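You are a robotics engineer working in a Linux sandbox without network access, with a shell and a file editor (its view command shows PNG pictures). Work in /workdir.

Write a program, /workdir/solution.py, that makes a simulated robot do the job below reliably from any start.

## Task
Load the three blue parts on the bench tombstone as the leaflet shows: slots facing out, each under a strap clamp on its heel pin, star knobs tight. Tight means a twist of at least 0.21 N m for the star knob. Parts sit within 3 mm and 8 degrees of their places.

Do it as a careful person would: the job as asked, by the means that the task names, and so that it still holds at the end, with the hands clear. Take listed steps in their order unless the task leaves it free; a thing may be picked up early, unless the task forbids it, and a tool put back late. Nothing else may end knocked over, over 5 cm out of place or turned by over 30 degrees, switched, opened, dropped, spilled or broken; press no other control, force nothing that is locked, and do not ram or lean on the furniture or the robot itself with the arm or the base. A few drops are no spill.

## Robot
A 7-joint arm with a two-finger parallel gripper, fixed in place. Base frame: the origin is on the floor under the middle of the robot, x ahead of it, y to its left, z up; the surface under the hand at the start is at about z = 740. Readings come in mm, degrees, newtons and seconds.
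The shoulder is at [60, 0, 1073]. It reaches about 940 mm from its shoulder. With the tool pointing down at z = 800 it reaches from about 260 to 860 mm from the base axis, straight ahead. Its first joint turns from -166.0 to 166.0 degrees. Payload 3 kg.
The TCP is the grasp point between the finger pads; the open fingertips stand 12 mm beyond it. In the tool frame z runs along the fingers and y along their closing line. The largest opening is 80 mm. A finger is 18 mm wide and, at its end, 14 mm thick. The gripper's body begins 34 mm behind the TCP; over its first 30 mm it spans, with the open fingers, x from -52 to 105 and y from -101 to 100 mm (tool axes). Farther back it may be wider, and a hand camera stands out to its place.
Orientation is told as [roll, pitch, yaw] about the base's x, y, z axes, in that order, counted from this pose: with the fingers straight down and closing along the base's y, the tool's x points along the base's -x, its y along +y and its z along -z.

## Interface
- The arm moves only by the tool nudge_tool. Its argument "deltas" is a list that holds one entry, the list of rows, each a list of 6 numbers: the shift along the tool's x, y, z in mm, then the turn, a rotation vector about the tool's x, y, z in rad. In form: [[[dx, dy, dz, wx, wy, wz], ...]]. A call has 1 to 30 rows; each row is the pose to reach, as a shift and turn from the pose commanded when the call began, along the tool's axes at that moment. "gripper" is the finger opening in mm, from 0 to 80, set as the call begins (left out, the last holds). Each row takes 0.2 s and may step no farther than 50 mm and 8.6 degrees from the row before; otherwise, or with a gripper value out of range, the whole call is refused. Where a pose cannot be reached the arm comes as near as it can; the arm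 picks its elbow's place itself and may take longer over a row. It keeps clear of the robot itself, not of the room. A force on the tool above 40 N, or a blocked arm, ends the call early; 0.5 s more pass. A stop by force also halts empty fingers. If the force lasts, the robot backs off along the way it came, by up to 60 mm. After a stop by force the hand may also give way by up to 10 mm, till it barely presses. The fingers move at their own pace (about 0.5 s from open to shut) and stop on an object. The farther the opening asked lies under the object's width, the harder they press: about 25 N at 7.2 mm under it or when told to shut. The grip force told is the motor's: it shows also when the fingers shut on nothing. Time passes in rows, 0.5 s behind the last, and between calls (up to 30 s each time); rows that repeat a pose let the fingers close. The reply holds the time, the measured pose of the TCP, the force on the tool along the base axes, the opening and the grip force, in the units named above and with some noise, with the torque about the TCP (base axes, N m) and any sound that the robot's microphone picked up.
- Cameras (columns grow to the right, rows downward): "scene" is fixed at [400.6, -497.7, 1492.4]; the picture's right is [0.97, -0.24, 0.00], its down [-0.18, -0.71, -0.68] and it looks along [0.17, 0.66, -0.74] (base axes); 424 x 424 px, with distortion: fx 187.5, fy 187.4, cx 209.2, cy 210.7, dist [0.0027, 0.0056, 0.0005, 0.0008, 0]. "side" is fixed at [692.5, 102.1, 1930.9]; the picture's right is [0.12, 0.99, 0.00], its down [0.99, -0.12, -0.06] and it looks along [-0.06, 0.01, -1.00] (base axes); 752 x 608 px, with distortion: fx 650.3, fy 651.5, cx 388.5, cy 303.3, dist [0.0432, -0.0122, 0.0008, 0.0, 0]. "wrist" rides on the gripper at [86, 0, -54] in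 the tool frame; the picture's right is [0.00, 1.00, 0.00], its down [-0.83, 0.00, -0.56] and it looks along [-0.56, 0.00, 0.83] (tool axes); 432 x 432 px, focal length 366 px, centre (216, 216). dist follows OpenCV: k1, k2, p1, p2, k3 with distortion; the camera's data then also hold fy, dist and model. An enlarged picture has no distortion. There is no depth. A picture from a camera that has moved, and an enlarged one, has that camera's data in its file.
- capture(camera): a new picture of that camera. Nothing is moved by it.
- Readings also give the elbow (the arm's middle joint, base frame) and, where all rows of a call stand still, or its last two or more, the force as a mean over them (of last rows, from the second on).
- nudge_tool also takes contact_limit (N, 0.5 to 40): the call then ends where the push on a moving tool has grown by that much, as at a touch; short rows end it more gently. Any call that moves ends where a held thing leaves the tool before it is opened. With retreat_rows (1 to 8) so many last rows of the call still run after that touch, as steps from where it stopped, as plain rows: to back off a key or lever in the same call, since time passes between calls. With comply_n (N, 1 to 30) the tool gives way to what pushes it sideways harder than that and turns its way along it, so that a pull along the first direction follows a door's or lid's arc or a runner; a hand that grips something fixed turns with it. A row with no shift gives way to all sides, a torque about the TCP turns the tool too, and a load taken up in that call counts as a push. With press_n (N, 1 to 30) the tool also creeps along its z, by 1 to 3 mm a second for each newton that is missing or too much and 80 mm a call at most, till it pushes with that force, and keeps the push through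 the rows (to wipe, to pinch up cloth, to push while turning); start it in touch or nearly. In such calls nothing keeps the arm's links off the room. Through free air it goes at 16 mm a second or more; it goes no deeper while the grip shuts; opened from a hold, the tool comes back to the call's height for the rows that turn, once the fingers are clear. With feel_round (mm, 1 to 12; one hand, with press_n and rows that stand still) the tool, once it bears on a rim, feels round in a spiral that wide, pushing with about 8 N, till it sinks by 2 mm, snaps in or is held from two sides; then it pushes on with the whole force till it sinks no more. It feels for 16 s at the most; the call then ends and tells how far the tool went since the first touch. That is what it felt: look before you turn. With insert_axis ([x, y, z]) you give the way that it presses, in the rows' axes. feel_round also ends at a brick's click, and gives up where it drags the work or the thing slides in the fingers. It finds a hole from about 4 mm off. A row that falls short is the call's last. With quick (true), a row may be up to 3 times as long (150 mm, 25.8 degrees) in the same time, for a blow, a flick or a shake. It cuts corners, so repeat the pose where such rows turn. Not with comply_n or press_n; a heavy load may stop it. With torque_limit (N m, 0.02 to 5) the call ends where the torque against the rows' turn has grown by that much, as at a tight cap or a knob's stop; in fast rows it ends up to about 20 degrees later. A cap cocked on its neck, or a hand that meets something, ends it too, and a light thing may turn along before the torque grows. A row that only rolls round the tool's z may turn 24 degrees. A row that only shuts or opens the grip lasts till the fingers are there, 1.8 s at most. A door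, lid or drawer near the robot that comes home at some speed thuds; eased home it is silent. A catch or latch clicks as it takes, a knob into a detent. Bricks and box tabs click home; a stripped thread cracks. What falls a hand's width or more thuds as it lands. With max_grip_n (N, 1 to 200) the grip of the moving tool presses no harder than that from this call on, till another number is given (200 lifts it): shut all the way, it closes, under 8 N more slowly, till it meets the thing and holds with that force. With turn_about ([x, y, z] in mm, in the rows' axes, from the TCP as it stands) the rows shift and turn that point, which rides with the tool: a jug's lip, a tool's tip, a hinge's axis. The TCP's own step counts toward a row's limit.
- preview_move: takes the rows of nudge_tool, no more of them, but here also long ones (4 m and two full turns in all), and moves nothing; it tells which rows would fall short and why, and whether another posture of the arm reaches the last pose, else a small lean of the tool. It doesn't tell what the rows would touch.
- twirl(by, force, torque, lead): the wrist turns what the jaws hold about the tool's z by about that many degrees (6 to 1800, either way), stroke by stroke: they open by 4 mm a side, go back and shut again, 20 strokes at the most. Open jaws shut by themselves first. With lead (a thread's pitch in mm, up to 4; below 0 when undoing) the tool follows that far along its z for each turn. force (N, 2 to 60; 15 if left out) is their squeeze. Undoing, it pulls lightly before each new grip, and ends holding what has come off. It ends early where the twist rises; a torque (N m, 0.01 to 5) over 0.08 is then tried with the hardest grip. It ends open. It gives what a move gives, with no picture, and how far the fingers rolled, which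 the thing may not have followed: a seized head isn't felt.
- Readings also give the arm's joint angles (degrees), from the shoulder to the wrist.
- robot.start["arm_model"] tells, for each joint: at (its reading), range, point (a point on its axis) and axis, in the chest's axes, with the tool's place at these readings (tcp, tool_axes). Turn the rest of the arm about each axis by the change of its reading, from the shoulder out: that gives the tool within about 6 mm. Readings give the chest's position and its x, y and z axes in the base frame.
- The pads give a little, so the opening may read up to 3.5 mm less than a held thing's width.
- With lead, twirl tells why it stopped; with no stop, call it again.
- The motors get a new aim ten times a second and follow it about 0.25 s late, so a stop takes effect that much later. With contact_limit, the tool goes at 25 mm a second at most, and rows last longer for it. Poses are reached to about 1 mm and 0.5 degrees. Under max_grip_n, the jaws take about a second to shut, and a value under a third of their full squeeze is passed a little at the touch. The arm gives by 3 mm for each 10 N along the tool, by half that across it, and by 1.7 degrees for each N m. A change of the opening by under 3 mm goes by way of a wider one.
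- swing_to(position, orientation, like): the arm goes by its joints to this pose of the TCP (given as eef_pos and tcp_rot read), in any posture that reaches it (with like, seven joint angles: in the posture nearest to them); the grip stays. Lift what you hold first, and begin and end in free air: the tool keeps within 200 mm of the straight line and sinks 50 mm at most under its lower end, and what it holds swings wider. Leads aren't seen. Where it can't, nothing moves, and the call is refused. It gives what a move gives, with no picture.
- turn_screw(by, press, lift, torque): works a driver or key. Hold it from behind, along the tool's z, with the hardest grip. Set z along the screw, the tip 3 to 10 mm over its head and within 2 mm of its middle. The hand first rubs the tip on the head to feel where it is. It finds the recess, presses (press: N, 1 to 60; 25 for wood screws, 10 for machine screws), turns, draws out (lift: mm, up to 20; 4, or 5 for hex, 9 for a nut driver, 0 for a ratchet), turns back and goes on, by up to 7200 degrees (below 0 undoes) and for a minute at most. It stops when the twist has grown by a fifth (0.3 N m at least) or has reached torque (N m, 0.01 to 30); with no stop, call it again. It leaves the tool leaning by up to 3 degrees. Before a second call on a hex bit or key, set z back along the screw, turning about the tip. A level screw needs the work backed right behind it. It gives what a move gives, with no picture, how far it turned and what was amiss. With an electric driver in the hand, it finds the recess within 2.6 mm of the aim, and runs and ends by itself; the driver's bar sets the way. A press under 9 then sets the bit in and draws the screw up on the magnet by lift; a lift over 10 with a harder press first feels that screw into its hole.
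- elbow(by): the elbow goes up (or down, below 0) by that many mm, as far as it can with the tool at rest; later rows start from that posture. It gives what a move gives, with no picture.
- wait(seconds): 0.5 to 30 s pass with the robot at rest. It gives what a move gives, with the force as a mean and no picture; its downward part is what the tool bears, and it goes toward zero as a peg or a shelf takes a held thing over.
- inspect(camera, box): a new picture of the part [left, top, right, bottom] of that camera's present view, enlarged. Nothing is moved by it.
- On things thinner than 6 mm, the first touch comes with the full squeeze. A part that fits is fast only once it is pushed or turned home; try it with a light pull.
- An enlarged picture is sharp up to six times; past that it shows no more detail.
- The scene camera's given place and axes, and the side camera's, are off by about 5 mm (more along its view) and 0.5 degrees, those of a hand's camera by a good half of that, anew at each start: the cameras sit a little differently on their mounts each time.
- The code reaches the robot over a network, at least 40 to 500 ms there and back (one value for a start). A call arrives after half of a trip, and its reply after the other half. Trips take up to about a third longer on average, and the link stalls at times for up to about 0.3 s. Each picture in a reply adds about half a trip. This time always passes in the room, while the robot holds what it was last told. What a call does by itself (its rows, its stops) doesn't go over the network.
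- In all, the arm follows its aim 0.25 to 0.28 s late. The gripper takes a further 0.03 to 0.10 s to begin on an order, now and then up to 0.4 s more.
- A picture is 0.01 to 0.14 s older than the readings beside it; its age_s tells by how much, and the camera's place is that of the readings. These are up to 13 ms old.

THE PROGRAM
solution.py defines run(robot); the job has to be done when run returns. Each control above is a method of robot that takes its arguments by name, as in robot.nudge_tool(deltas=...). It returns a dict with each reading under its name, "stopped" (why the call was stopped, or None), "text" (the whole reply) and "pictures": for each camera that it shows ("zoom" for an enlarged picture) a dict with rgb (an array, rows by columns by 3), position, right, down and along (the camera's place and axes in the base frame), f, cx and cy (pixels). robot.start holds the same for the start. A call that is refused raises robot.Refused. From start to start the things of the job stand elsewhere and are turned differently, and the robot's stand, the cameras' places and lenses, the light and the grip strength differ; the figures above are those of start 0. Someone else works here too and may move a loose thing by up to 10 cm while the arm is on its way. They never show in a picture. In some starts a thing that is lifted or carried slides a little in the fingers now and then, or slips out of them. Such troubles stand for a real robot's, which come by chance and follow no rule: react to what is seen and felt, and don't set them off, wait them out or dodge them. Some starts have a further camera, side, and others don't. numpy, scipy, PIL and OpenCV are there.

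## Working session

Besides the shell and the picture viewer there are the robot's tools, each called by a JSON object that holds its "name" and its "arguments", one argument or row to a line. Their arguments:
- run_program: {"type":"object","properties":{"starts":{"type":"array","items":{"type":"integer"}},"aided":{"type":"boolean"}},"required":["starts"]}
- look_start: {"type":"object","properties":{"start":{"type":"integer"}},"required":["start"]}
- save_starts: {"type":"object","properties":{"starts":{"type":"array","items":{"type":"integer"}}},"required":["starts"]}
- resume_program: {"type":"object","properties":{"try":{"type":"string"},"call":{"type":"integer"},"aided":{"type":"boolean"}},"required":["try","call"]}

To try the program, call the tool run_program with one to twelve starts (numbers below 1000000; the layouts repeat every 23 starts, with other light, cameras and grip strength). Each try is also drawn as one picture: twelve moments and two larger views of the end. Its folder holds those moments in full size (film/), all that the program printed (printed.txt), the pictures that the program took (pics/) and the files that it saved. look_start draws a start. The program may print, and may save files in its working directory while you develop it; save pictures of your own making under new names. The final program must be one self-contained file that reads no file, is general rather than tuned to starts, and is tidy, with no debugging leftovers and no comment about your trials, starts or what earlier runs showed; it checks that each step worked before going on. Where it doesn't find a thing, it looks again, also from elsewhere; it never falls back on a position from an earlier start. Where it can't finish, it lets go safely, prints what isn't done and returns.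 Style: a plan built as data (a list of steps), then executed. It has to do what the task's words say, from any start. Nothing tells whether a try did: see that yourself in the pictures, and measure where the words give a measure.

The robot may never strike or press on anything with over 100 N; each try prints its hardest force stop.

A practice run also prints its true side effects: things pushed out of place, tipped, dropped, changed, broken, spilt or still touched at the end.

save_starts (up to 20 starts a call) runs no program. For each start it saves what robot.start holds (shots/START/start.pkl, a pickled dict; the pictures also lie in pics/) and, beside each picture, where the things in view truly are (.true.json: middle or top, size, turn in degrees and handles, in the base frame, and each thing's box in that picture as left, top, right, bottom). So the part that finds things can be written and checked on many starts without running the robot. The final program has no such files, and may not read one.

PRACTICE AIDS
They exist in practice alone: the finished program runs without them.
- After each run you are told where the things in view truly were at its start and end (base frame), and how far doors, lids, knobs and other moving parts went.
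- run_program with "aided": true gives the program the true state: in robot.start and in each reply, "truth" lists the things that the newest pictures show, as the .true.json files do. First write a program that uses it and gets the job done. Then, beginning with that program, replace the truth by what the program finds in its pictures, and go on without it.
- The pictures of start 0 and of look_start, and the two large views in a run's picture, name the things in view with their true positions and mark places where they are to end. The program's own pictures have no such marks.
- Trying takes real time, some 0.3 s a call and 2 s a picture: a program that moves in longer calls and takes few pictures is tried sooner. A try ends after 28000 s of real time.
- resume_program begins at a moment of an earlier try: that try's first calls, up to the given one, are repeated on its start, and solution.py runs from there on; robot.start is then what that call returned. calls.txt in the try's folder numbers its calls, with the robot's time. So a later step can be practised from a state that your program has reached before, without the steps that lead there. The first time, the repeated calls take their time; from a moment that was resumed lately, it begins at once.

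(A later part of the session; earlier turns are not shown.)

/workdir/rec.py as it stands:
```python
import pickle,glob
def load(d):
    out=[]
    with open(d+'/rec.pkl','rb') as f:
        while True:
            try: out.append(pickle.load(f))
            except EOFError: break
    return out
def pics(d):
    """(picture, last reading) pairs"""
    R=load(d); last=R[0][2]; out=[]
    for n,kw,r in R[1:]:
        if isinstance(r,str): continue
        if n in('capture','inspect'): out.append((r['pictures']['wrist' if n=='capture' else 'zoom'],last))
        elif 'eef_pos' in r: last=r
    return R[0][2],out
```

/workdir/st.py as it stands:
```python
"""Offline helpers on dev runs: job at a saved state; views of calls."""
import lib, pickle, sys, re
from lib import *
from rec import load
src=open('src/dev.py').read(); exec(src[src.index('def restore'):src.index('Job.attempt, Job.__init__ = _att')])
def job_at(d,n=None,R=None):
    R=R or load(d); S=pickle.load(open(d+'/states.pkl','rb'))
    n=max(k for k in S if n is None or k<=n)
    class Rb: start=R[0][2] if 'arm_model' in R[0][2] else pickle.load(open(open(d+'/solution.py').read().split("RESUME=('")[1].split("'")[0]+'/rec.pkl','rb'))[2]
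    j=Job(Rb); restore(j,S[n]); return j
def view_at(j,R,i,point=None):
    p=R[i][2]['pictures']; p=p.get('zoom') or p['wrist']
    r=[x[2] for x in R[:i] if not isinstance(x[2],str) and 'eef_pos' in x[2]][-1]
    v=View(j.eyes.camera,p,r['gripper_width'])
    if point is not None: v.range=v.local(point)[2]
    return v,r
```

```bash
cd /workdir && cat src/s8_job.py
```

```text
# ---------------------------------------------------------------- handling

class Hands:
    """Takes things, sets them down and fits them."""

    TOUCH = 5.0

    def __init__(self, eyes):
        self.eyes, self.pilot, self.scene, self.arm = eyes, eyes.pilot, eyes.scene, eyes.pilot.arm
        self.held = None
        self.width = 0.0
        self.setbacks = 0

    def hold(self, held):
        """Note what is in the hand, with its pose in the tool frame."""
        self.held = held
        self.pilot.load = held.boxes if held else Boxes()

    def grasp(self):
        return Grasps(inverse(self.held.pose)[None], np.array([self.width]), np.zeros(1))

    def shortfall(self, tool, step):
        """Go gently to a tool pose; tell how far above it something stopped the hand."""
        self.arm.line(tool, step=step, contact_limit=self.TOUCH)
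        if self.held and self.arm.opening < self.width - 6:
            raise Trouble(f"the {self.held.kind.name} slipped out")
        return self.arm.tool[2, 3] - tool[2, 3]

    def lower(self, tool, step=10.0):
        if self.shortfall(tool, step) > 2.5:
            raise Trouble("something is in the way")

    def come_over(self, thing, tool, joints, up=Z):
        """Bring the fingertips just over a thing, look once more, and return the tool pose put right."""
        self.pilot.hover(tool, joints)
        tips = fingers(self.arm.opening).at(tool).corners()[..., 2].min()
        lift = shift((thing.top - tips + 14) * up / up[2])
        self.lower(lift @ tool)
        correction = self.eyes.confirm(thing)
        if correction is None:
            raise Trouble(f"the {thing.kind.name} is not where it was")
        self.pilot.align(lift @ correction @ tool)
        return correction @ tool

    def take(self, pick):
        thing = pick.thing
        self.arm.grip(pick.opening)
        closing = (pick.pose @ pick.grasp.frames[0])[:3, 1]
        tool = self.come_over(thing, pick.tool, pick.joints, up=Z - closing[2] * closing)
        self.lower(tool, 3.0)
        self.arm.grip(0)
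        log(f"  gripped {self.arm.opening} off {(inverse(tool) @ self.arm.tool)[:3, 3].round(1)}")
        if abs(self.arm.opening - pick.grasp.widths[0] + 0.5) > 3.5:
            self.arm.grip(pick.opening)
            raise Trouble(f"the fingers did not shut well on the {thing.kind.name}")
        miss = (inverse(tool) @ self.arm.tool)[:3, 3] * [1, 0, 1]
        self.scene.things.remove(thing)
        self.width, self.setbacks = self.arm.opening, 0
        self.hold(Thing(thing.kind, shift(-miss) @ inverse(pick.grasp.frames[0])))
        if not self.pilot.rise():
            raise Trouble(f"the {thing.kind.name} did not come up well")

    def drag(self, thing, first, joints, last):
        """Press the shut fingertips on a thing and draw it over the table."""
        self.arm.grip(0)
        tool = self.come_over(thing, first, joints)
        if not 1 < self.shortfall(shift(-8 * Z) @ tool, 1.5) < 11:
            raise Trouble(f"the fingertips did not meet the top of the {thing.kind.name}")
        press = dict(press_n=10 if thing.kind is STRAP else 6, insert_axis=(-tool[2, :3]).tolist())
        self.arm.stand(5, **press)
        self.arm.line(last @ inverse(first) @ self.arm.aim, step=9, turn_step=2, **press)
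        thing.pose = self.arm.tool @ inverse(first) @ thing.pose
        self.arm.stand(1)
        self.pilot.rise()

    def come_with(self, plan):
        """Bring the held thing over the pose that a plan gives for its grasp, however it has slid."""
        for _ in range(3):
            target, joints, final = plan(self.grasp())
            tool = target @ inverse(self.held.pose)
            self.pilot.hover(tool, joints)
            seen = self.eyes.in_hand(self.held)
            if seen is None and not final:
                return target, final
            if seen is None:
                raise Trouble(f"the {self.held.kind.name} is not seen in the hand")
            change = seen.pose @ inverse(self.held.pose)
            self.hold(seen)
            if np.linalg.norm(change[:3, 3]) < 2.5 and np.linalg.norm(rotation_vector(change)) < 3:
                return target, final
        raise Trouble(f"the {self.held.kind.name} keeps sliding")

    def let_go(self, pose_, station=None):
        self.scene.things.append(Thing(self.held.kind, pose_, station))
        self.hold(None)
        self.arm.line(self.arm.tool)
        self.arm.grip(self.width + 2 * Planner.RELEASE_GAP)

    def set_down(self, target):
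        tool = target @ inverse(self.held.pose)
        self.lower(shift(10 * Z) @ tool)
        self.pilot.align(shift(8 * Z) @ tool)
        if self.shortfall(shift(-2 * Z) @ tool, 1.0) > 8:
            raise Trouble("something is in the way")
        self.let_go(target)
        self.pilot.rise()

    def insert(self, target, station):
        """Slide the held thing on its dowel or stud or into its hole, and let go only once it is well in."""
        kind = self.held.kind
        seat = self.scene.place_for(kind, station)
        tool = target @ inverse(self.held.pose)
        early = moved(target, kind.points)[:, 2].min() - seat[2, 3]
        entry = shift((kind.depth - early + 3.5) * Z) @ tool
        if kind is PART:
            off_the_face = shift(-5 * seat[:3, 0])
            self.arm.line(shift(*(off_the_face @ entry)[:2, 3], self.arm.aim[2, 3]) @ pose(entry[:3, :3]))
            self.lower(off_the_face @ shift(2 * Z) @ entry)
        else:
            self.lower(shift(5 * Z) @ entry)
        self.pilot.align(entry)
        log(f"  entry off {(self.arm.tool - entry)[:3, 3].round(1)}")
        beyond = 0 if kind is PIN else 2.5
        left = self.shortfall(shift(-beyond * Z) @ tool, 1.0) - beyond + early
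        log(f"  left {left:.1f} early {early:.1f} off {(self.arm.tool - tool)[:3, 3].round(1)} force {self.arm.reading['ft_force']}")
        bearable = max(7, early + 3)
        if kind is not KNOB and left > bearable:
            self.arm.stand(3, press_n=8, feel_round=3, insert_axis=(-tool[2, :3]).tolist())
            left = self.arm.tool[2, 3] - tool[2, 3] + early
            log(f"  felt: left {left:.1f} off {(self.arm.tool - tool)[:3, 3].round(1)} {self.arm.reading['text'].splitlines()[-1]}")
            if left > bearable:
                raise Trouble(f"the {kind.name} did not go in")
        if kind is KNOB:
            self.start_thread()
        self.let_go(seat, station)
        self.pilot.rise()

    def start_thread(self):
        """Turn the held knob on its stud until a light pull no longer lifts it."""
        for feeling in ({}, dict(feel_round=2)):
            self.arm.stand(4, press_n=4, **feeling)
            self.arm.line(self.arm.aim @ turn(Z, 100), press_n=4, turn_step=12)
            self.arm.stand(1)
            height = self.arm.tool[2, 3]
            self.arm.line(shift(5 * Z) @ self.arm.aim, step=0.5, contact_limit=7)
            log(f"  pulled {self.arm.tool[2, 3] - height:.1f} from {height:.1f} {self.arm.reading['ft_force']} {self.arm.stopped} {self.arm.joints[6]}")
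            if self.arm.tool[2, 3] < height + 2.5:
                return
        raise Trouble("the star knob did not catch its thread")

    def put_down_here(self):
        """As a last resort, lower the held thing on to whatever is under it."""
        self.arm.line(shift((TABLE_HEIGHT - self.arm.aim[2, 3]) * Z) @ self.arm.aim, step=4, contact_limit=self.TOUCH)
        self.let_go(self.arm.tool @ self.held.pose)
        self.pilot.rise()


class Wrist:
    """Runs a knob down its thread and tightens it."""

    THREAD_PITCH = 1.25
    TIGHT, AMPLY_TIGHT = 0.22, 0.28     # N m, as the mean of five readings
    OPENING = 48.0
    HIGHEST, LOWEST = 16.0, 8.0     # of the grasp point, over the top of the stud
    WOUND_BACK = -110.0             # the last joint, with room for a long turn

    def __init__(self, pilot):
        self.pilot, self.arm = pilot, pilot.arm

    def screw_down(self, stud):
        tools = np.array([shift(stud + self.HIGHEST * Z) @ turn(Z, yaw) @ DOWN for yaw in range(0, 360, 15)])
        joints, reached = self.arm.kinematics.solve(tools)
        best = np.argmin(np.where(reached, np.abs(joints[:, 6] - self.WOUND_BACK), np.inf))
        self.arm.grip(self.OPENING)
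        self.pilot.hover(tools[best], joints[best])
        if not self.arm.line(tools[best], step=5, contact_limit=Hands.TOUCH):
            raise Trouble("something is in the way")
        for _ in range(7):
            self.arm.call("twirl", by=1800, force=15, torque=0.2, lead=self.THREAD_PITCH)
            log(f"  twirl {self.arm.tool[:3, 3].round(1)} {self.arm.reading['clock']} {self.arm.joints} {self.arm.stopped} {self.arm.reading['fingers rolled']}")
            seated = self.arm.stopped
            self.wind_back(stud, self.LOWEST if seated else self.arm.tool[2, 3] - stud[2])
            if seated and self.tighten():
                self.pilot.rise()
                return
        raise Trouble("the star knob does not come tight")

    def wind_back(self, stud, height):
        """With the fingers open round the knob, roll back and come upright over the stud again."""
        self.arm.grip(self.OPENING)
        place = shift(stud + np.clip(height, self.LOWEST, self.HIGHEST) * Z)
        yaw, angle = heading(self.arm.tool[:3, 1]) - 90, self.arm.joints[6] - self.WOUND_BACK
        for share in (0.5, 1):
            self.arm.line(place @ turn(Z, yaw + share * angle) @ DOWN, turn_step=8)
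        self.pilot.align(self.arm.aim)

    def tighten(self):
        """Roll on with the hardest grip, past where the fingers slip; tell whether the knob then bears the twist."""
        self.arm.grip(0)
        if self.arm.opening < 25:
            raise Trouble("the star knob is not on its stud")
        self.arm.line(self.arm.aim @ turn(Z, 110), turn_step=12)
        twists, borne = [], 0.0
        while len(twists) < 45 and borne < self.AMPLY_TIGHT:
            self.arm.line(self.arm.aim @ turn(Z, 2))
            twists.append(self.arm.reading["wrist_torque"][2])
            borne = max(borne, sum(twists[-5:]) / 5)
        log(f"  twists {twists} grip {self.arm.reading['finger_force']} j7 {self.arm.joints[6]}")
        self.arm.grip(self.OPENING)
        return borne >= self.TIGHT


# ---------------------------------------------------------------- the job

@dataclass(frozen=True)
class Step:
    """One line of the plan; its action names a method of Job."""
    action: str
    kind: Kind = None
    station: float = None

    def __str__(self):
        where = "" if self.station is None else f" at the {STATION_NAMES[self.station]} station"
        return self.action + (f" {self.kind.name}" if self.kind else "") + where


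PLAN = [
    Step("survey"),
    *[Step("load", PART, station) for station in STATIONS],
    Step("inspect", PART),
    Step("clear"),
    *[Step("load", PIN, station) for station in STATIONS],
    Step("inspect", PIN),
    *[Step("load", STRAP, station) for station in STATIONS],
    Step("inspect", STRAP),
    *[Step(action, KNOB, station) for station in STATIONS for action in ("load", "tighten")],
    Step("inspect", KNOB),
]
WIND_UP = [Step("withdraw")]
TRIES_PER_STEP = 24


class Job:
    """Carries out the steps of the plan."""

    def __init__(self, robot):
        self.arm, self.scene = Arm(robot), Scene()
        self.pilot = Pilot(self.arm, self.scene)
        self.eyes = Eyes(self.pilot)
        self.hands, self.wrist = Hands(self.eyes), Wrist(self.pilot)
        self.planner = Planner(self.arm.kinematics, self.scene)
        self.finished = set()
        self.troubled = False

    def is_done(self, step):
        if step.station is None:
            return step in self.finished
        thing = self.scene.loaded(step.kind, step.station)
        return thing is not None and (step.action == "load" or thing.tight)

    def survey(self, step):
        self.eyes.survey(self.eyes.find_bench())
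        self.finished.add(step)

    def inspect(self, step):
        loaded = [other for other in PLAN if other.action == "load" and self.is_done(other)]
        self.eyes.inspect()
        if not all(map(self.is_done, loaded)):
            raise Trouble("something is not in its place")
        self.finished.add(step)

    def tighten(self, step):
        self.wrist.screw_down(self.scene.place_for(KNOB, step.station)[:3, 3])
        self.scene.loaded(KNOB, step.station).tight = True

    def clear(self, step):
        """Bring out what the arm could no longer reach once the tombstone is loaded."""
        fixed = self.scene.obstacles(*self.scene.things, table=False)
        full = sum(map(self.scene.room_for, STATIONS), fixed)
        for thing in self.scene.things:
            if thing.station is None and not any(self.planner.picks(thing, full.grown(1))):
                log(f"  clearing {thing.kind.name}")
                return self.move(thing, None)
        self.finished.add(step)

    def load(self, step):
        """Bring the easiest thing of a kind towards a station, after whatever lies in its place."""
        for thing in self.scene.in_the_way(step.station):
            return self.move(thing, step.station if thing.kind is step.kind else None)
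        things = self.scene.loose(step.kind)
        if not things:
            raise Hopeless(f"no {step.kind.name} is to be seen")
        picks = [self.planner.best_pick(thing, step.station) for thing in things]
        self.move(things[int(np.argmin([pick.cost if pick else np.inf for pick in picks]))], step.station)

    def move(self, thing, station):
        """Take a thing one stage on its way to a station or, with none, to a free spot."""
        self.eyes.examine(thing.middle, 3 if thing.kind is PART else 2)
        found = [other for other in self.scene.near(thing.middle, 130) if other.kind is thing.kind]
        if not found:
            raise Trouble(f"the {thing.kind.name} is gone from its place")
        thing = found[0]
        pick = self.planner.best_pick(thing, station)
        if pick is None:
            return self.make_room(thing)
        log(f"  {thing.kind.name} at {thing.middle.round(1)} cost {pick.cost:.1f} lean {angle_between(pick.tool[:3, 2], -Z):.0f} grasp {pick.grasp.frames[0][:3, 3].round(1)}")
        try:
            self.hands.take(pick)
        except Trouble:
            self.planner.failed_picks.append(pick.tool)
            raise
        self.deliver(station)

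    def make_room(self, thing):
        """Make a thing that is hemmed in or too far away fit to be taken."""
        may_topple = np.ptp(thing.points[:, 2]) > 30
        remedies = (self.move_neighbour, self.drag_free) if may_topple else (self.drag_free, self.move_neighbour)
        if not any(remedy(thing) for remedy in remedies):
            raise Trouble(f"the {thing.kind.name} cannot be reached")

    def drag_free(self, thing):
        drag = self.planner.best_drag(thing)
        if drag:
            log(f"  dragging {thing.kind.name} by {(drag[2] - drag[0])[:3, 3].round()}")
            self.hands.drag(thing, *drag)
        return drag is not None

    def move_neighbour(self, thing):
        for other in self.scene.near(thing.middle, 170)[1:]:
            if self.planner.best_pick(other, None):
                self.move(other, None)
                return True
        return False

    def deliver(self, station):
        kind = self.hands.held.kind
        target, final = self.hands.come_with(lambda grasp: self.planner.best_place(kind, station, grasp))
        if final:
            self.hands.insert(target, station)
        else:
            log(f"  staging at {target[:3, 3].round()}")
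            self.hands.set_down(target)

    def withdraw(self, step):
        if self.scene.bench is not None:
            self.arm.grip(FULL_OPENING)
            self.eyes.look((-60, 0, 100), 420)
        self.finished.add(step)

    def recover(self, step):
        """After trouble, come back into free air; if something fell, see where it went and what it hit."""
        self.arm.stand(2)
        lost = self.hands.held and self.arm.opening < self.hands.width - 6
        if lost:
            self.hands.hold(None)
        self.pilot.rise()
        if (lost or step.action == "tighten") and any(thing.station is not None for thing in self.scene.things):
            self.eyes.inspect()
        if step.action != "survey" and not self.hands.held and not self.scene.is_complete():
            self.eyes.survey()

    def attempt(self, step):
        """Work on a step. What is still in the hand goes first: to its station, or else back to the table."""
        if self.troubled:
            self.troubled = False
            self.recover(step)
        elif not self.hands.held:
            getattr(self, step.action)(step)
        else:
            self.hands.setbacks += 1
            if self.hands.setbacks > 5:
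                self.hands.put_down_here()
            else:
                self.deliver(step.station if self.hands.held.kind is step.kind and self.hands.setbacks < 3 else None)

    def execute(self, plan):
        """Work on the first open step of a plan until none is left or one won't succeed; return those left."""
        tries = dict.fromkeys(plan, 0)
        while (pending := [step for step in plan if not self.is_done(step)]) and tries[pending[0]] < TRIES_PER_STEP:
            step = pending[0]
            tries[step] += 1
            log(f"{step} ({self.arm.reading['clock']:.0f} s)")
            try:
                self.attempt(step)
            except Exception as trouble:
                log("" if isinstance(trouble, Trouble) else "CRASH " + __import__("traceback").format_exc())
                print(f"{step}: {trouble}")
                self.troubled = True
                tries[step] += isinstance(trouble, Hopeless) * TRIES_PER_STEP // 4
        return pending


def run(robot):
    job = Job(robot)
    undone = job.execute(PLAN) + job.execute(WIND_UP)
    print("Not done: " + "; ".join(map(str, undone)) if undone else "The tombstone is loaded and the knobs are tight.")
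```

```bash
cd /workdir && cat src/s5_pilot.py && cat lg.sh && cat t28.py
```

```text
# ---------------------------------------------------------------- ways through free air

class Pilot:
    """Takes the arm through free air, along ways checked against the scene."""

    CRUISING_HEIGHT = TABLE_HEIGHT + 250
    HOVERING_HEIGHT = TABLE_HEIGHT + 125
    BERTH = 22.0

    def __init__(self, arm, scene):
        self.arm, self.scene, self.kinematics = arm, scene, arm.kinematics
        self.load = Boxes()

    def hand(self):
        return HAND_BODY + fingers(self.arm.opening) + self.load

    def gaps(self, joints):
        obstacles = self.scene.obstacles()
        hand = self.hand().at(self.kinematics.forward(joints)[0])
        return np.minimum(hand.gaps(obstacles).min(1), self.kinematics.link_gaps(joints, obstacles))

    def free(self, start, end, berth):
        shares = np.linspace(0, 1, int(np.abs(end - start).max() / 2.5) + 3)[:, None]
        gaps = self.gaps(start + shares * (end - start))
        return gaps.min() >= min(berth, gaps[0] - 1, gaps[-1] - 1)

    def raised(self, joints, extra):
        """A posture above the given one with the hand at cruising height, drawn in if need be."""
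        tool = self.kinematics.forward(joints[None])[0][0]
        rise = max(self.CRUISING_HEIGHT + extra - self.hand().at(tool).corners()[..., 2].min(), 0)
        inward = unit((self.kinematics.shoulder - tool[:3, 3]) * [1, 1, 0])
        tools = np.array([shift(rise * Z + way * inward) @ tool for way in range(0, 250, 30)])
        postures, reached = self.kinematics.solve(tools, joints)
        return postures[np.argmax(reached)]

    def go(self, tool, joints):
        """Swing to a tool pose, over the top of whatever is in the way."""
        start = self.arm.joints
        routes = [[]]
        for extra in (0, 70, 140):
            first, last = self.raised(start, extra), self.raised(joints, extra)
            routes += [[first], [last], [first, last], [first, self.raised((first + last) / 2, extra + 40), last]]
        for berth, route in product((self.BERTH, self.BERTH / 2), routes):
            legs = list(zip([start] + route, route + [joints]))
            if all(self.free(*leg, berth) for leg in legs):
                break
        else:
            self.arm.line(shift(40 * Z) @ self.arm.aim, step=5, contact_limit=8)
            self.arm.call("elbow", by=60)
            raise Trouble("no free way")
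        for begin, end in legs[:-1]:
            self.follow(begin, end)
        self.follow(*legs[-1], tool)

    def follow(self, begin, end, tool=None):
        """Swing from one posture to another, in halves if it is far or the arm declines."""
        span = np.abs((end - begin) * [1, 1, 1, 1, 1, 1, 0.55]).max()
        if span < 100 and self.arm.swing(self.kinematics.forward(end[None])[0][0] if tool is None else tool, end):
            return
        if span < 12:
            self.kinematics.declined.append(end)
            raise Trouble("the arm finds no way")
        self.follow(begin, (begin + end) / 2)
        self.follow((begin + end) / 2, end, tool)

    def above(self, tool, joints):
        """The lowest pose straight above a tool pose that is in free air, and its posture."""
        least = max(self.HOVERING_HEIGHT - self.hand().at(tool).corners()[..., 2].min(), 0)
        tools = np.array([shift(rise * Z) @ tool for rise in np.arange(0, 260, 10)])
        postures, reached = self.kinematics.solve(tools, joints)
        merits = np.minimum(self.gaps(postures), self.BERTH) + np.minimum(tools[:, 2, 3] - tool[2, 3], least)
        best = np.argmax(np.where(reached, merits, -np.inf))
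        return tools[best], postures[best]

    def hover(self, tool, joints):
        self.go(*self.above(tool, joints))

    def align(self, tool):
        """Make a short move that ends as exactly as the arm can."""
        if not self.arm.swing(tool):
            self.arm.line(tool, step=3)

    def rise(self):
        """Go straight up into free air; tell whether nothing stopped that."""
        return self.arm.line(self.above(self.arm.aim, self.arm.joints)[0], step=15)

    def viewpoints(self, point, range_, slants):
        """Tool poses, postures and lines of sight from which a point can be seen."""
        tools = np.array([looking_at(point, range_, yaw, slant) for yaw in range(0, 360, 20) for slant in slants])
        joints, reached = self.kinematics.solve(tools)
        tools, joints = tools[reached], joints[reached]
        clear = self.gaps(joints) > self.BERTH + 8
        return tools[clear], joints[clear], (tools[clear] @ CAMERA_MOUNT)[:, :3, 2]

    def effort(self, joints):
        way = np.abs((joints - self.arm.joints) * [1, 1, 1, 1, 0.5, 0.5, 0.3]).max(-1)
        return way + 300 * self.kinematics.refusals(joints)

    def face(self, point, range_, sight):
        """Aim the camera at a point, as nearly as possible along a line of sight."""
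        for nearer in (1.0, 0.85, 0.7):
            tools, joints, sights = self.viewpoints(point, range_ * nearer, (-30, -15, 0, 15, 30, 42))
            if len(tools):
                best = np.argmin(angle_between(sights, sight) + 0.08 * self.effort(joints))
                return self.go(tools[best], joints[best])
        raise Trouble("no place to look from")
#!/bin/bash
# condensed log
grep -v "^  firm\|^  slid\|entry off\|^  gripped" runs/$1/log.txt | sed 's/  */ /g; s/\[ /[/g' | awk '/^ \[call/{printf " %s",$0; next}{printf "\n%s",$0}' | cut -c1-${2:-170}
from st import *
import sys
d=sys.argv[1]; R=load(d)
for i in range(int(sys.argv[2]),int(sys.argv[3])):
    n,kw,r=R[i]
    if isinstance(r,str): print(i,n,'REFUSED',r[:150]); continue
    if 'eef_pos' not in r: print(i,n); continue
    k={a:b for a,b in kw.items() if a not in('deltas','position','orientation','like')}
    print(i,n,k,len(kw['deltas'][0]) if 'deltas' in kw else '',r['clock'],r['eef_pos'],r['tcp_rot'],'F',r['ft_force'],'T',r['wrist_torque'],'w',r['gripper_width'],'j7',r['joint angles'][6],r['stopped'],' | '.join(r['text'].splitlines()[12:])[:200])
```

```bash
cd /workdir && export OMP_NUM_THREADS=1 OPENBLAS_NUM_THREADS=1; cat src/s2_arm.py; python3 t28.py runs/029_start126 314 328; echo; python3 t28.py runs/029_start130 274 288
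```

```text
# ---------------------------------------------------------------- the arm

def tool_pose(reading):
    rotation = Rotation.from_euler("xyz", reading["tcp_rot"], degrees=True).as_matrix()
    return pose(rotation @ DOWN[:3, :3], reading["eef_pos"])


class Kinematics:
    """The arm's joints and links, for many postures at once."""

    JOINT_MARGIN = 4.0
    STRAIGHTEST_ELBOW = 36.0
    # Along the sixth axis, back along the fifth, radius.
    WRIST_BALLS = np.array([(-16, 0, 51), (18, 0, 51), (50, 0, 51), (82, 0, 50), (85, 50, 42), (85, 100, 38),
                            (75, 150, 38), (40, 200, 55), (0, 240, 62), (0, 300, 62), (0, 360, 62)], float)

    def __init__(self, start):
        model = start["arm_model"]
        chest = pose(np.array(start["chest axes"]).T, start["chest position"])
        self.rest = np.array(model["at"])
        self.points = moved(chest, model["point"])
        self.axes = unit(np.array(model["axis"]) @ chest[:3, :3].T)
        self.tool = chest @ pose(np.array(model["tool_axes"]).T, model["tcp"])
        self.shoulder = self.points[1]
        self.low, self.high = (np.array(model["range"]) + [self.JOINT_MARGIN, -self.JOINT_MARGIN]).T
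        self.low[3] = self.STRAIGHTEST_ELBOW
        self.declined = []

    def forward(self, joints):
        """Tool poses, and each joint's point and axis, for postures (n, 7)."""
        T = np.tile(np.eye(4), (len(joints), 1, 1))
        points, axes = [], []
        for point, axis, angles in zip(self.points, self.axes, np.radians(joints - self.rest).T):
            points.append(T[:, :3, :3] @ point + T[:, :3, 3])
            axes.append(T[:, :3, :3] @ axis)
            step = np.tile(np.eye(4), (len(joints), 1, 1))
            step[:, :3, :3] = Rotation.from_rotvec(angles[:, None] * axis).as_matrix()
            step[:, :3, 3] = point - step[:, :3, :3] @ point
            T = T @ step
        return T @ self.tool, np.stack(points, 1), np.stack(axes, 1)

    def solve(self, tools, seeds=None):
        """Postures for tool poses (n, 4, 4), elbow up or near the seeds, and which are reached."""
        if seeds is None:
            bearing = heading((tools[:, :3, 3] - self.shoulder).T)
            upright = tools[:, :3, 1] - tools[:, :3, 2] * (tools[:, 2, 1] / (tools[:, 2, 2] - 1))[:, None]
            roll = bearing - heading(upright.T) + 90
            middle = (self.low[6] + self.high[6]) / 2
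            joints = np.tile([0.0, 25, 0, 100, 0, 55, 0], (len(tools), 1))
            joints[:, 0], joints[:, 6] = bearing, (roll - middle + 180) % 360 - 180 + middle
            rounds, centring = 36, 24
        else:
            joints = np.array(np.broadcast_to(seeds, (len(tools), 7)), float)
            rounds, centring = 14, 0
        for count in range(rounds):
            now, points, axes = self.forward(joints)
            error = np.c_[(tools[:, :3, 3] - now[:, :3, 3]) / 300,
                          np.radians(rotation_vector(tools @ inverse(now)))]
            rates = np.concatenate([np.cross(axes, now[:, None, :3, 3] - points) / 300, axes], 2)
            rates[(joints <= self.low) | (joints >= self.high)] *= 0.15
            spread = rates @ np.linalg.inv(np.swapaxes(rates, 1, 2) @ rates + 1e-4 * np.eye(6))
            wish = np.zeros_like(joints)
            wish[:, 2] = -0.3 * np.radians(joints[:, 2]) * (count < centring)
            step = wish + (spread @ (error - (wish[:, None] @ rates)[:, 0])[..., None])[..., 0]
            step *= np.minimum(1, 0.35 / (np.abs(step).max(1, keepdims=True) + 1e-9))
            joints = np.clip(joints + np.degrees(step), self.low, self.high)
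        return joints, np.abs(error).max(1) < 1e-3

    def refusals(self, joints):
        """For each posture, how often the arm has declined one like it."""
        return sum(np.abs(joints - posture).max(-1) < 35 for posture in self.declined)

    def strain(self, joints):
        """A cost for postures that are near a joint's limit, twisted in the upper arm, or like declined ones."""
        slack = np.minimum(joints - self.low, self.high - joints).min(1)
        twist = np.maximum(np.abs(joints[:, 2]) - 45, 0)
        return 0.05 * np.maximum(15 - slack, 0) + 0.03 * twist + 3 * self.refusals(joints)

    def link_gaps(self, joints, obstacles):
        """How far the wrist and the forearm, taken as rows of balls, stay from the obstacles."""
        _, points, axes = self.forward(joints)
        aside, back, radius = self.WRIST_BALLS.T
        centres = points[:, 5, None] + aside[:, None] * axes[:, 5, None] - back[:, None] * axes[:, 4, None]
        offset = points[:, 6] - points[:, 5]
        bridge = points[:, 5] + (offset - axes[:, 6] * np.sum(offset * axes[:, 6], 1, keepdims=True)) / 2
        return np.minimum((obstacles.distances(centres) - radius).min(1), obstacles.distances(bridge) - 48)


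class Arm:
    """The robot's controls, in terms of tool poses."""

    def __init__(self, robot):
        self.robot = robot
        self.kinematics = Kinematics(robot.start)
        self.note(robot.start)
        self.aim = self.tool

    def note(self, reading):
        self.reading = reading
        self.tool = tool_pose(reading)
        self.joints = np.array(reading["joint angles"])
        self.opening = reading["gripper_width"]
        self.stopped = reading["stopped"]

    def swing(self, tool, joints=None):
        """Go through free air by the joints, which lands more exactly than a nudge; tell whether it could."""
        angles = Rotation.from_matrix(tool[:3, :3] @ DOWN[:3, :3]).as_euler("xyz", degrees=True)
        like = self.joints if joints is None else joints
        try:
            self.note(self.robot.swing_to(position=tool[:3, 3].tolist(), orientation=angles.tolist(),
                                          like=like.tolist()))
        except self.robot.Refused:
            return False
        self.aim = self.tool if self.stopped else tool
        if self.stopped:
            raise Trouble(f"the arm was stopped on its way ({self.stopped})")
        return True

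    def line(self, tool, step=30.0, turn_step=5.0, rest=0, **options):
        """Go straight to a pose; tell whether the way was free."""
        while True:
            way = inverse(self.aim) @ tool
            whole = np.r_[way[:3, 3], np.radians(rotation_vector(way))]
            count = int(max(np.linalg.norm(whole[:3]) / step, np.linalg.norm(whole[3:]) / np.radians(turn_step))) + 1
            now = min(count, 30 - rest)
            rows = [(whole * min(k + 1, now) / count).tolist() for k in range(now + rest)]
            self.note(self.robot.nudge_tool(deltas=[rows], **options))
            self.aim = between(self.aim, tool, now / count)
            if self.stopped or distance(self.aim, self.tool) > 8:
                self.aim = self.tool
                return False
            if now == count:
                return True

    def grip(self, opening):
        self.line(self.aim, rest=2, gripper=float(np.clip(opening, 0, FULL_OPENING)))

    def call(self, control, **arguments):
        """Use a control that leaves the tool in a place of its own choosing."""
        self.note(getattr(self.robot, control)(**arguments))
        self.aim = self.tool
        return self.reading

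    def stand(self, rows=3, **options):
        return self.call("nudge_tool", deltas=[[[0.0] * 6] * rows], **options)


def looking_at(point, range_, yaw, slant):
    """The tool pose whose camera sees a point from that far, slanted from straight above."""
    tool = turn(Z, yaw) @ turn(Y, CAMERA_PITCH - slant) @ DOWN
    camera = tool @ CAMERA_MOUNT
    return shift(point - camera[:3, 2] * range_ - camera[:3, 3]) @ tool
314 inspect
315 nudge_tool {'gripper': 41.0} 3 653.6 [478.4, 318.0, 954.4] [0.1, -7.6, 140.1] F [0.0, 0.7, -0.2] T [-0.01, 0.03, -0.02] w 40.6 j7 -110.9 None chest axes: [[1.0, 0.0, 0.0], [0.0, 1.0, 0.0], [0.0, 0.0, 1.0]]
316 swing_to {}  657.9 [382.7, 401.2, 885.7] [-0.1, -0.1, 14.2] F [-0.4, -0.5, 1.3] T [0.0, -0.03, -0.01] w 40.6 j7 37.5 None 
317 nudge_tool {'contact_limit': 5.0} 10 662.4 [382.9, 400.5, 787.2] [-0.1, -0.1, 14.2] F [0.0, -0.7, 0.5] T [-0.03, 0.01, 0.01] w 40.6 j7 38.0 None 
318 inspect
319 swing_to {}  663.3 [383.3, 401.4, 787.3] [-0.1, -0.1, 13.7] F [-0.3, -0.2, 0.4] T [0.0, -0.01, -0.04] w 40.6 j7 38.4 None 
320 nudge_tool {'contact_limit': 5.0} 11 666.1 [382.6, 401.8, 754.5] [-0.1, -0.1, 13.7] F [0.3, 0.2, 0.1] T [0.03, 0.06, 0.02] w 40.6 j7 38.7 None 
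321 nudge_tool {'gripper': 0.0} 3 666.9 [382.4, 401.8, 755.3] [-0.2, -0.1, 13.7] F [-0.4, -0.9, 2.0] T [-0.02, 0.01, 0.0] w 30.7 j7 38.7 stopped in row 1: the force on the tool passed its limit at 40 N (the readings are from after the stop); the commanded pose is now the measured one chest axes: [[1.0, 0.0, 0.0001], [0.0, 1.0, 0.0001], [-0.0001, -0.0001, 1.0]] | stops so far: 1, the hardest at 40 N | stopped in row 1: the force on the tool passed its limit at 40 N (the readings ar
322 nudge_tool {} 9 669.3 [383.5, 401.6, 885.1] [-0.1, -0.1, 13.7] F [-0.8, 0.1, -0.6] T [0.01, -0.02, -0.01] w 30.7 j7 38.1 None stops so far: 1, the hardest at 40 N
323 swing_to {}  670.6 [383.5, 401.4, 1006.0] [-0.1, -0.1, 13.8] F [0.2, 0.7, -0.1] T [0.03, 0.04, 0.0] w 30.7 j7 37.5 None 
324 swing_to {}  675.5 [616.9, -40.4, 971.4] [-0.1, 0.0, 134.9] F [-0.3, 0.6, 0.8] T [0.01, 0.0, 0.01] w 30.7 j7 -139.2 None 
325 inspect
326 nudge_tool {'contact_limit': 5.0} 3 677.2 [616.8, -40.2, 950.4] [-0.3, 0.9, 134.8] F [-0.1, -0.4, -0.4] T [0.0, 0.01, -0.01] w 30.7 j7 -138.5 None stops so far: 1, the hardest at 40 N
327 swing_to {}  678.0 [616.7, -40.3, 944.5] [-0.3, 1.0, 134.9] F [0.2, -0.4, 0.3] T [-0.02, -0.02, 0.01] w 30.7 j7 -138.5 None 

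274 nudge_tool {'gripper': 41.0} 3 542.5 [526.9, -400.3, 953.7] [0.0, -7.8, 100.0] F [-0.6, 0.0, 0.8] T [-0.01, 0.01, 0.04] w 40.8 j7 -145.1 None chest axes: [[1.0, 0.0, 0.0], [0.0, 1.0, 0.0], [0.0, 0.0, 1.0]]
275 swing_to {}  546.2 [522.6, -339.4, 918.0] [3.0, 1.8, -15.8] F [0.0, 0.3, 0.7] T [-0.04, 0.01, -0.04] w 40.8 j7 -23.7 None 
276 swing_to {}  549.8 [505.1, -273.9, 885.7] [0.2, -0.1, -131.0] F [-0.2, 0.8, 0.0] T [0.02, -0.02, 0.01] w 40.8 j7 98.9 None 
277 nudge_tool {'contact_limit': 5.0} 10 554.4 [505.2, -273.1, 786.9] [0.2, -0.1, -131.0] F [0.6, -1.0, 0.2] T [0.0, 0.0, 0.0] w 40.8 j7 99.4 None 
278 inspect
279 swing_to {}  555.3 [505.0, -274.5, 787.0] [0.2, -0.1, -131.5] F [-0.4, -1.5, 0.6] T [-0.04, -0.01, 0.0] w 40.8 j7 99.6 None 
280 nudge_tool {'contact_limit': 5.0} 11 558.0 [505.3, -274.7, 755.3] [0.2, -0.1, -131.5] F [0.6, -0.7, 0.1] T [-0.01, 0.02, -0.01] w 40.8 j7 99.3 None 
281 nudge_tool {'gripper': 0.0} 3 558.9 [504.2, -273.8, 755.9] [0.2, -0.1, -131.5] F [-0.1, 0.0, -1.1] T [-0.04, -0.01, 0.01] w 32.2 j7 99.4 stopped in row 1: the force on the tool passed its limit at 40 N (the readings are from after the stop); the commanded pose is now the measured one chest axes: [[1.0, 0.0, 0.0], [0.0, 1.0, 0.0], [0.0, 0.0, 1.0]] | stops so far: 1, the hardest at 40 N | stopped in row 1: the force on the tool passed its limit at 40 N (the readings are from after t
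282 nudge_tool {} 9 561.3 [502.6, -274.0, 886.3] [0.2, -0.1, -131.5] F [-1.1, -0.5, -0.9] T [0.0, 0.02, 0.01] w 31.0 j7 99.2 None stops so far: 1, the hardest at 40 N
283 swing_to {}  562.5 [502.9, -273.6, 1006.0] [0.2, -0.1, -131.4] F [-0.9, -0.3, -0.8] T [0.01, 0.03, 0.0] w 31.0 j7 99.9 None 
284 swing_to {}  566.6 [620.5, -105.7, 993.0] [-0.2, 0.2, 31.4] F [-0.1, -0.6, -0.2] T [0.0, 0.0, 0.01] w 31.0 j7 -41.5 None 
285 swing_to {}  570.7 [666.2, 110.5, 972.4] [0.0, -0.1, -165.4] F [0.0, -0.4, 0.2] T [0.03, -0.02, 0.02] w 31.0 j7 -184.2 None 
286 inspect
287 nudge_tool {'contact_limit': 5.0} 3 572.4 [666.4, 109.7, 949.8] [0.0, -0.1, -164.9] F [0.8, 0.3, -0.9] T [-0.01, 0.0, -0.02] w 31.0 j7 -184.8 None stops so far: 1, the hardest at 40 N
```

```bash
cd /workdir && ./lg.sh 029_start120 | head -70
```

```text
survey (0 s)  [call 0]
bench [650.2 60.1 741.8] 0.0 share 0.92 leaflet 0.63
survey part [582 300 792] 0 | part [534 122 792] 0 | part [504 333 792] 0 | pin [627 -245 757] 0 | pin [692 -138 757] 0 | pin [735 -275 757] 0 | lamp [658 -298 748] 0 | l
load blue part at the middle station (40 s)  [call 28]
 blue part at [503.7 332.6 792. ] cost 0.6 lean 8 grasp [0. 0. 86.]
 confirm 0.69 [-1.1 -0.3 0. ] -0.1
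 left 11.0 early 0.0 off [-0.7 -0.4 11. ] force [-4.5, 0.4, 0.4]
 felt: left -1.7 off [-3.3 -0. -1.7] chest axes: [[1.0, 0.0, 0.0], [0.0, 1.0, 0.0], [0.0, 0.0, 1.0]]
load blue part at the left station (141 s)  [call 54]
 blue part at [582.3 299.9 792.1] cost 0.6 lean 8 grasp [0. 0. 18.]
 confirm 0.67 [-0.1 1.8 0. ] 0.9
 left -0.7 early 0.0 off [-0.7 -0. -0.7] force [-3.8, 0.6, -1.1]
load blue part at the right station (194 s)  [call 79]
 blue part at [534. 122. 793.5] cost 2.0 lean 22 grasp [-1.5 0. 14.3]
 confirm 0.96 [0.3 -0.4 0. ] -0.5
 left -0.2 early 0.0 off [-0.3 0.3 -0.2] force [0.1, -1.1, 0.4]
inspect blue part (245 s)  [call 103]
 blue part 0.0 0.86 [-0.4 -0. -0.3] -0.8
 blue part 90.0 0.89 [-0. -0.5 -0.2] 0.4
 blue part -90.0 0.88 [-0.4 -0.1 -0.2] -0.0
clear (263 s)  [call 112]
 clearing strap clamp
 dragging strap clamp by [10. -18. 0.]
 confirm 0.72 [-1.3 0.4 0. ] 0.5
clear (315 s)  [call 127]
load heel pin at the middle station (315 s)  [call 127]
 heel pin at [734.9 -275.2 757. ] cost 1.0 lean 0 grasp [-0. 0. 32.]
 confirm 0.00 [0. 0. 0.] 0.0
!! load heel pin at the middle station: the heel pin is not where it was
load heel pin at the middle station (362 s)  [call 135]
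load heel pin at the middle station (366 s)  [call 137]
 heel pin at [628. -244.6 759.3] cost 1.0 lean 0 grasp [-0. 0. 32.]
 confirm 1.00 [-0.2 -0.4 -0. ] -2.3
 left 2.4 early 2.0 off [0.3 0. 0.4] force [3.2, -1.3, -0.4]
load heel pin at the left station (422 s)  [call 158]
 heel pin at [692.9 -137.9 757. ] cost 1.2 lean 7 grasp [0.9 0. 31.9]
 confirm 0.87 [-0.4 1.6 0. ] -3.8
 left 13.5 early 2.0 off [1.2 -0.6 11.5] force [2.4, -1.1, 1.5]
 felt: left -0.7 off [2. -0.8 -2.7] stopped in row 3: it sank and bears again, or is held from two sides; the commanded pose is now the measured one
load heel pin at the right station (478 s)  [call 180]
!! load heel pin at the right station: no heel pin is to be seen
load heel pin at the right station (478 s)  [call 180]
survey lamp [658 -298 749] 1 | lamp [710 -472 748] 0 | knob [772 -163 751] 2 | knob [407 -169 751] 0 | knob [628 -425 751] 0 | pin [731 -368 749] 90 | lamp [800 -87 748] 
load heel pin at the right station (502 s)  [call 198]
 heel pin at [730.8 -369. 750.5] cost 5.7 lean 37 grasp [-7.5 0. 27. ]
 confirm 0.95 [0.2 -0.1 -0. ] 0.4
 left 6.4 early 7.0 off [0.8 -0.9 -0.6] force [1.3, -2.2, 0.4]
inspect heel pin (559 s)  [call 218]
 blue part 0.0 0.86 [-0.3 0.1 -0.6] -0.7
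 blue part 90.0 0.89 [-0. -0.3 -0.6] 0.5
 blue part -90.0 0.87 [-0.3 0.2 -0.4] -0.1
 heel pin 0.0 0.97 [-0.1 0.1 0.2] 4.4
 heel pin 90.0 0.94 [0. 0.3 0.3] -3.3
 heel pin -90.0 0.93 [-0.1 0.4 0.3] 0.0
load strap clamp at the middle station (578 s)  [call 227]
 strap clamp at [657.6 -298. 748.6] cost 0.8 lean 1 grasp [2. 0. 14.5]
 confirm 0.90 [1. -0.4 0. ] 0.4
 left -0.2 early 0.0 off [0.3 0.5 -0.2] force [0.6, -1.2, 1.7]
load strap clamp at the left station (626 s)  [call 249]
 strap clamp at [709.6 -472.3 748. ] cost 2.1 lean 15 grasp [4.5 0. 17.2]
 confirm 0.86 [-0.4 0.4 0. ] -0.2
 left 1.3 early 0.0 off [-0.1 -0.1 1.3] force [-0.7, 0.4, 0.1]
load strap clamp at the right station (671 s)  [call 271]
 dragging strap clamp by [-3. -29. 0.]
 confirm 0.74 [0.8 0.5 0. ] 0.3
load strap clamp at the right station (701 s)  [call 285]
 dragging strap clamp by [9. 21. 0.]
 confirm 0.74 [0.4 -0.1 -0. ] 0.2
load strap clamp at the right station (738 s)  [call 299]
```

```bash
cd /workdir && export OMP_NUM_THREADS=1 OPENBLAS_NUM_THREADS=1; for s in 116 120 121 122 124 126 129 130 132 133 134 135; do echo -n "$s: "; grep -o "grip [0-9.]* j7" runs/029_start$s/log.txt | head -1; done; grep -o "grip [0-9.]* j7" runs/025_start10/log.txt | head -1; python3 t28.py runs/029_start132 34 47 | cut -c1-200; ./lg.sh 029_start132 | head -12; cat t52.py
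```

```text
116: grip 30.7 j7
120: grip 38.2 j7
121: grip 37.4 j7
122: grip 32.8 j7
124: grip 21.7 j7
126: grip 27.2 j7
129: grip 27.2 j7
130: grip 30.0 j7
132: 133: grip 41.0 j7
134: grip 35.6 j7
135: grip 42.3 j7
grip 28.9 j7
34 inspect
35 nudge_tool {'gripper': 62.0} 3 86.3 [747.8, 322.9, 1029.7] [0.0, 4.2, -119.9] F [-0.6, 0.4, 0.1] T [-0.01, 0.0, -0.01] w 62.0 j7 -205.4 None chest axes: [[1.0, 0.0, 0.0], [0.0, 1.0, 0.0], [0.0, 0.0
36 swing_to {}  90.4 [720.2, 306.4, 948.1] [3.0, -3.9, 105.2] F [0.2, -0.2, -0.3] T [-0.03, -0.02, -0.01] w 62.0 j7 -77.8 None 
37 swing_to {}  94.5 [705.5, 249.3, 897.5] [-0.1, 7.5, -35.4] F [0.5, -0.4, 0.9] T [0.0, 0.0, 0.01] w 62.0 j7 50.6 None 
38 nudge_tool {'contact_limit': 5.0} 2 95.9 [705.7, 249.7, 882.6] [-0.1, 7.5, -35.3] F [0.3, 0.4, 1.1] T [0.02, -0.01, 0.02] w 62.0 j7 50.3 None 
39 inspect
40 swing_to {}  97.5 [706.8, 249.6, 882.9] [-0.1, 7.5, -36.1] F [0.6, -0.8, 0.0] T [0.0, -0.03, -0.02] w 62.0 j7 51.0 None 
41 nudge_tool {'contact_limit': 5.0} 16 101.5 [706.7, 249.2, 837.5] [-0.1, 7.5, -36.1] F [-0.3, 0.0, 0.1] T [-0.01, -0.01, 0.01] w 62.0 j7 50.4 None 
42 nudge_tool {'gripper': 0.0} 3 103.2 [706.7, 249.1, 837.5] [-0.1, 7.5, -36.1] F [0.1, 0.4, 0.2] T [-0.01, -0.03, 0.0] w 51.8 j7 50.4 None chest axes: [[1.0, 0.0, 0.0], [0.0, 1.0, 0.0], [0.0, 0.0, 1.
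43 nudge_tool {} 9 105.8 [706.3, 249.6, 957.9] [-0.1, 7.5, -36.1] F [0.5, 0.4, -2.0] T [-0.01, -0.05, -0.02] w 51.8 j7 52.1 None 
44 swing_to {}  107.5 [706.1, 250.0, 1075.2] [-0.1, 7.5, -36.1] F [-0.1, -0.3, -2.0] T [0.01, 0.01, 0.03] w 51.8 j7 53.7 None 
45 swing_to {}  109.9 [710.4, 180.6, 1072.1] [0.0, 2.5, 9.1] F [1.7, -1.3, 0.1] T [0.1, 0.04, -0.02] w 0.0 j7 6.1 the held thing left the tool; the commanded pose is now the measured one stopped: the 
46 nudge_tool {} 2 111.1 [709.6, 182.2, 1071.7] [0.0, 2.6, 9.1] F [-0.4, -0.1, 1.2] T [0.01, 0.02, 0.03] w 0.0 j7 6.2 None chest axes: [[1.0, 0.0, 0.0], [0.0, 1.0, 0.0], [0.0, 0.0, 1.0]]

survey (0 s)  [call 0]
bench [650.2 -40.1 740.4] 0.0 share 0.90 leaflet 0.61
survey part [512 130 754] 90 | part [706 251 804] 0 | part [793 121 792] 0 | pin [636 -247 757] 0 | pin [615 -307 760] 2 | pin [764 -160 758] 12 | lamp [811 -249 748] 0 |
load blue part at the middle station (43 s)  [call 28]
 blue part at [705.9 249.6 804. ] cost 0.6 lean 7 grasp [0. 0. 18.]
 confirm 0.74 [0.4 -0.2 0. ] -1.0
!! load blue part at the middle station: the arm was stopped on its way (the held thing left the tool; the commanded pose is now the measured one)
load blue part at the middle station (110 s)  [call 45]
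survey part [512 131 754] 90 | part [793 121 792] 0 | pin [636 -247 757] 0 | pin [615 -307 760] 2 | pin [763 -155 758] 6 | lamp [811 -248 748] 0 | lamp [706 -477 748] 0 |
survey part [512 130 754] 90 | part [793 121 792] 0 | pin [636 -247 757] 0 | pin [615 -306 757] 2 | pin [764 -155 757] 6 | lamp [811 -248 748] 0 | lamp [706 -477 748] 0 |
survey part [512 130 754] 90 | part [793 121 792] 0 | pin [636 -247 757] 0 | pin [615 -306 757] 2 | pin [764 -155 757] 6 | lamp [811 -248 748] 0 | lamp [706 -477 748] 0 |
from rec import load
import sys,glob
for d in sorted(glob.glob(sys.argv[1]+'_start*/')):
    R=load(d)
    for i,(n,kw,r) in enumerate(R):
        if isinstance(r,dict) and r.get('stopped') and not any(k in r['stopped'] for k in('as much as was asked','twist at the wrist','sank')): print(d[5:-1],i,n,{a:b for a,b in kw.items() if a not in('deltas','position','orientation','like')},r['eef_pos'],r['stopped'][:70])
```

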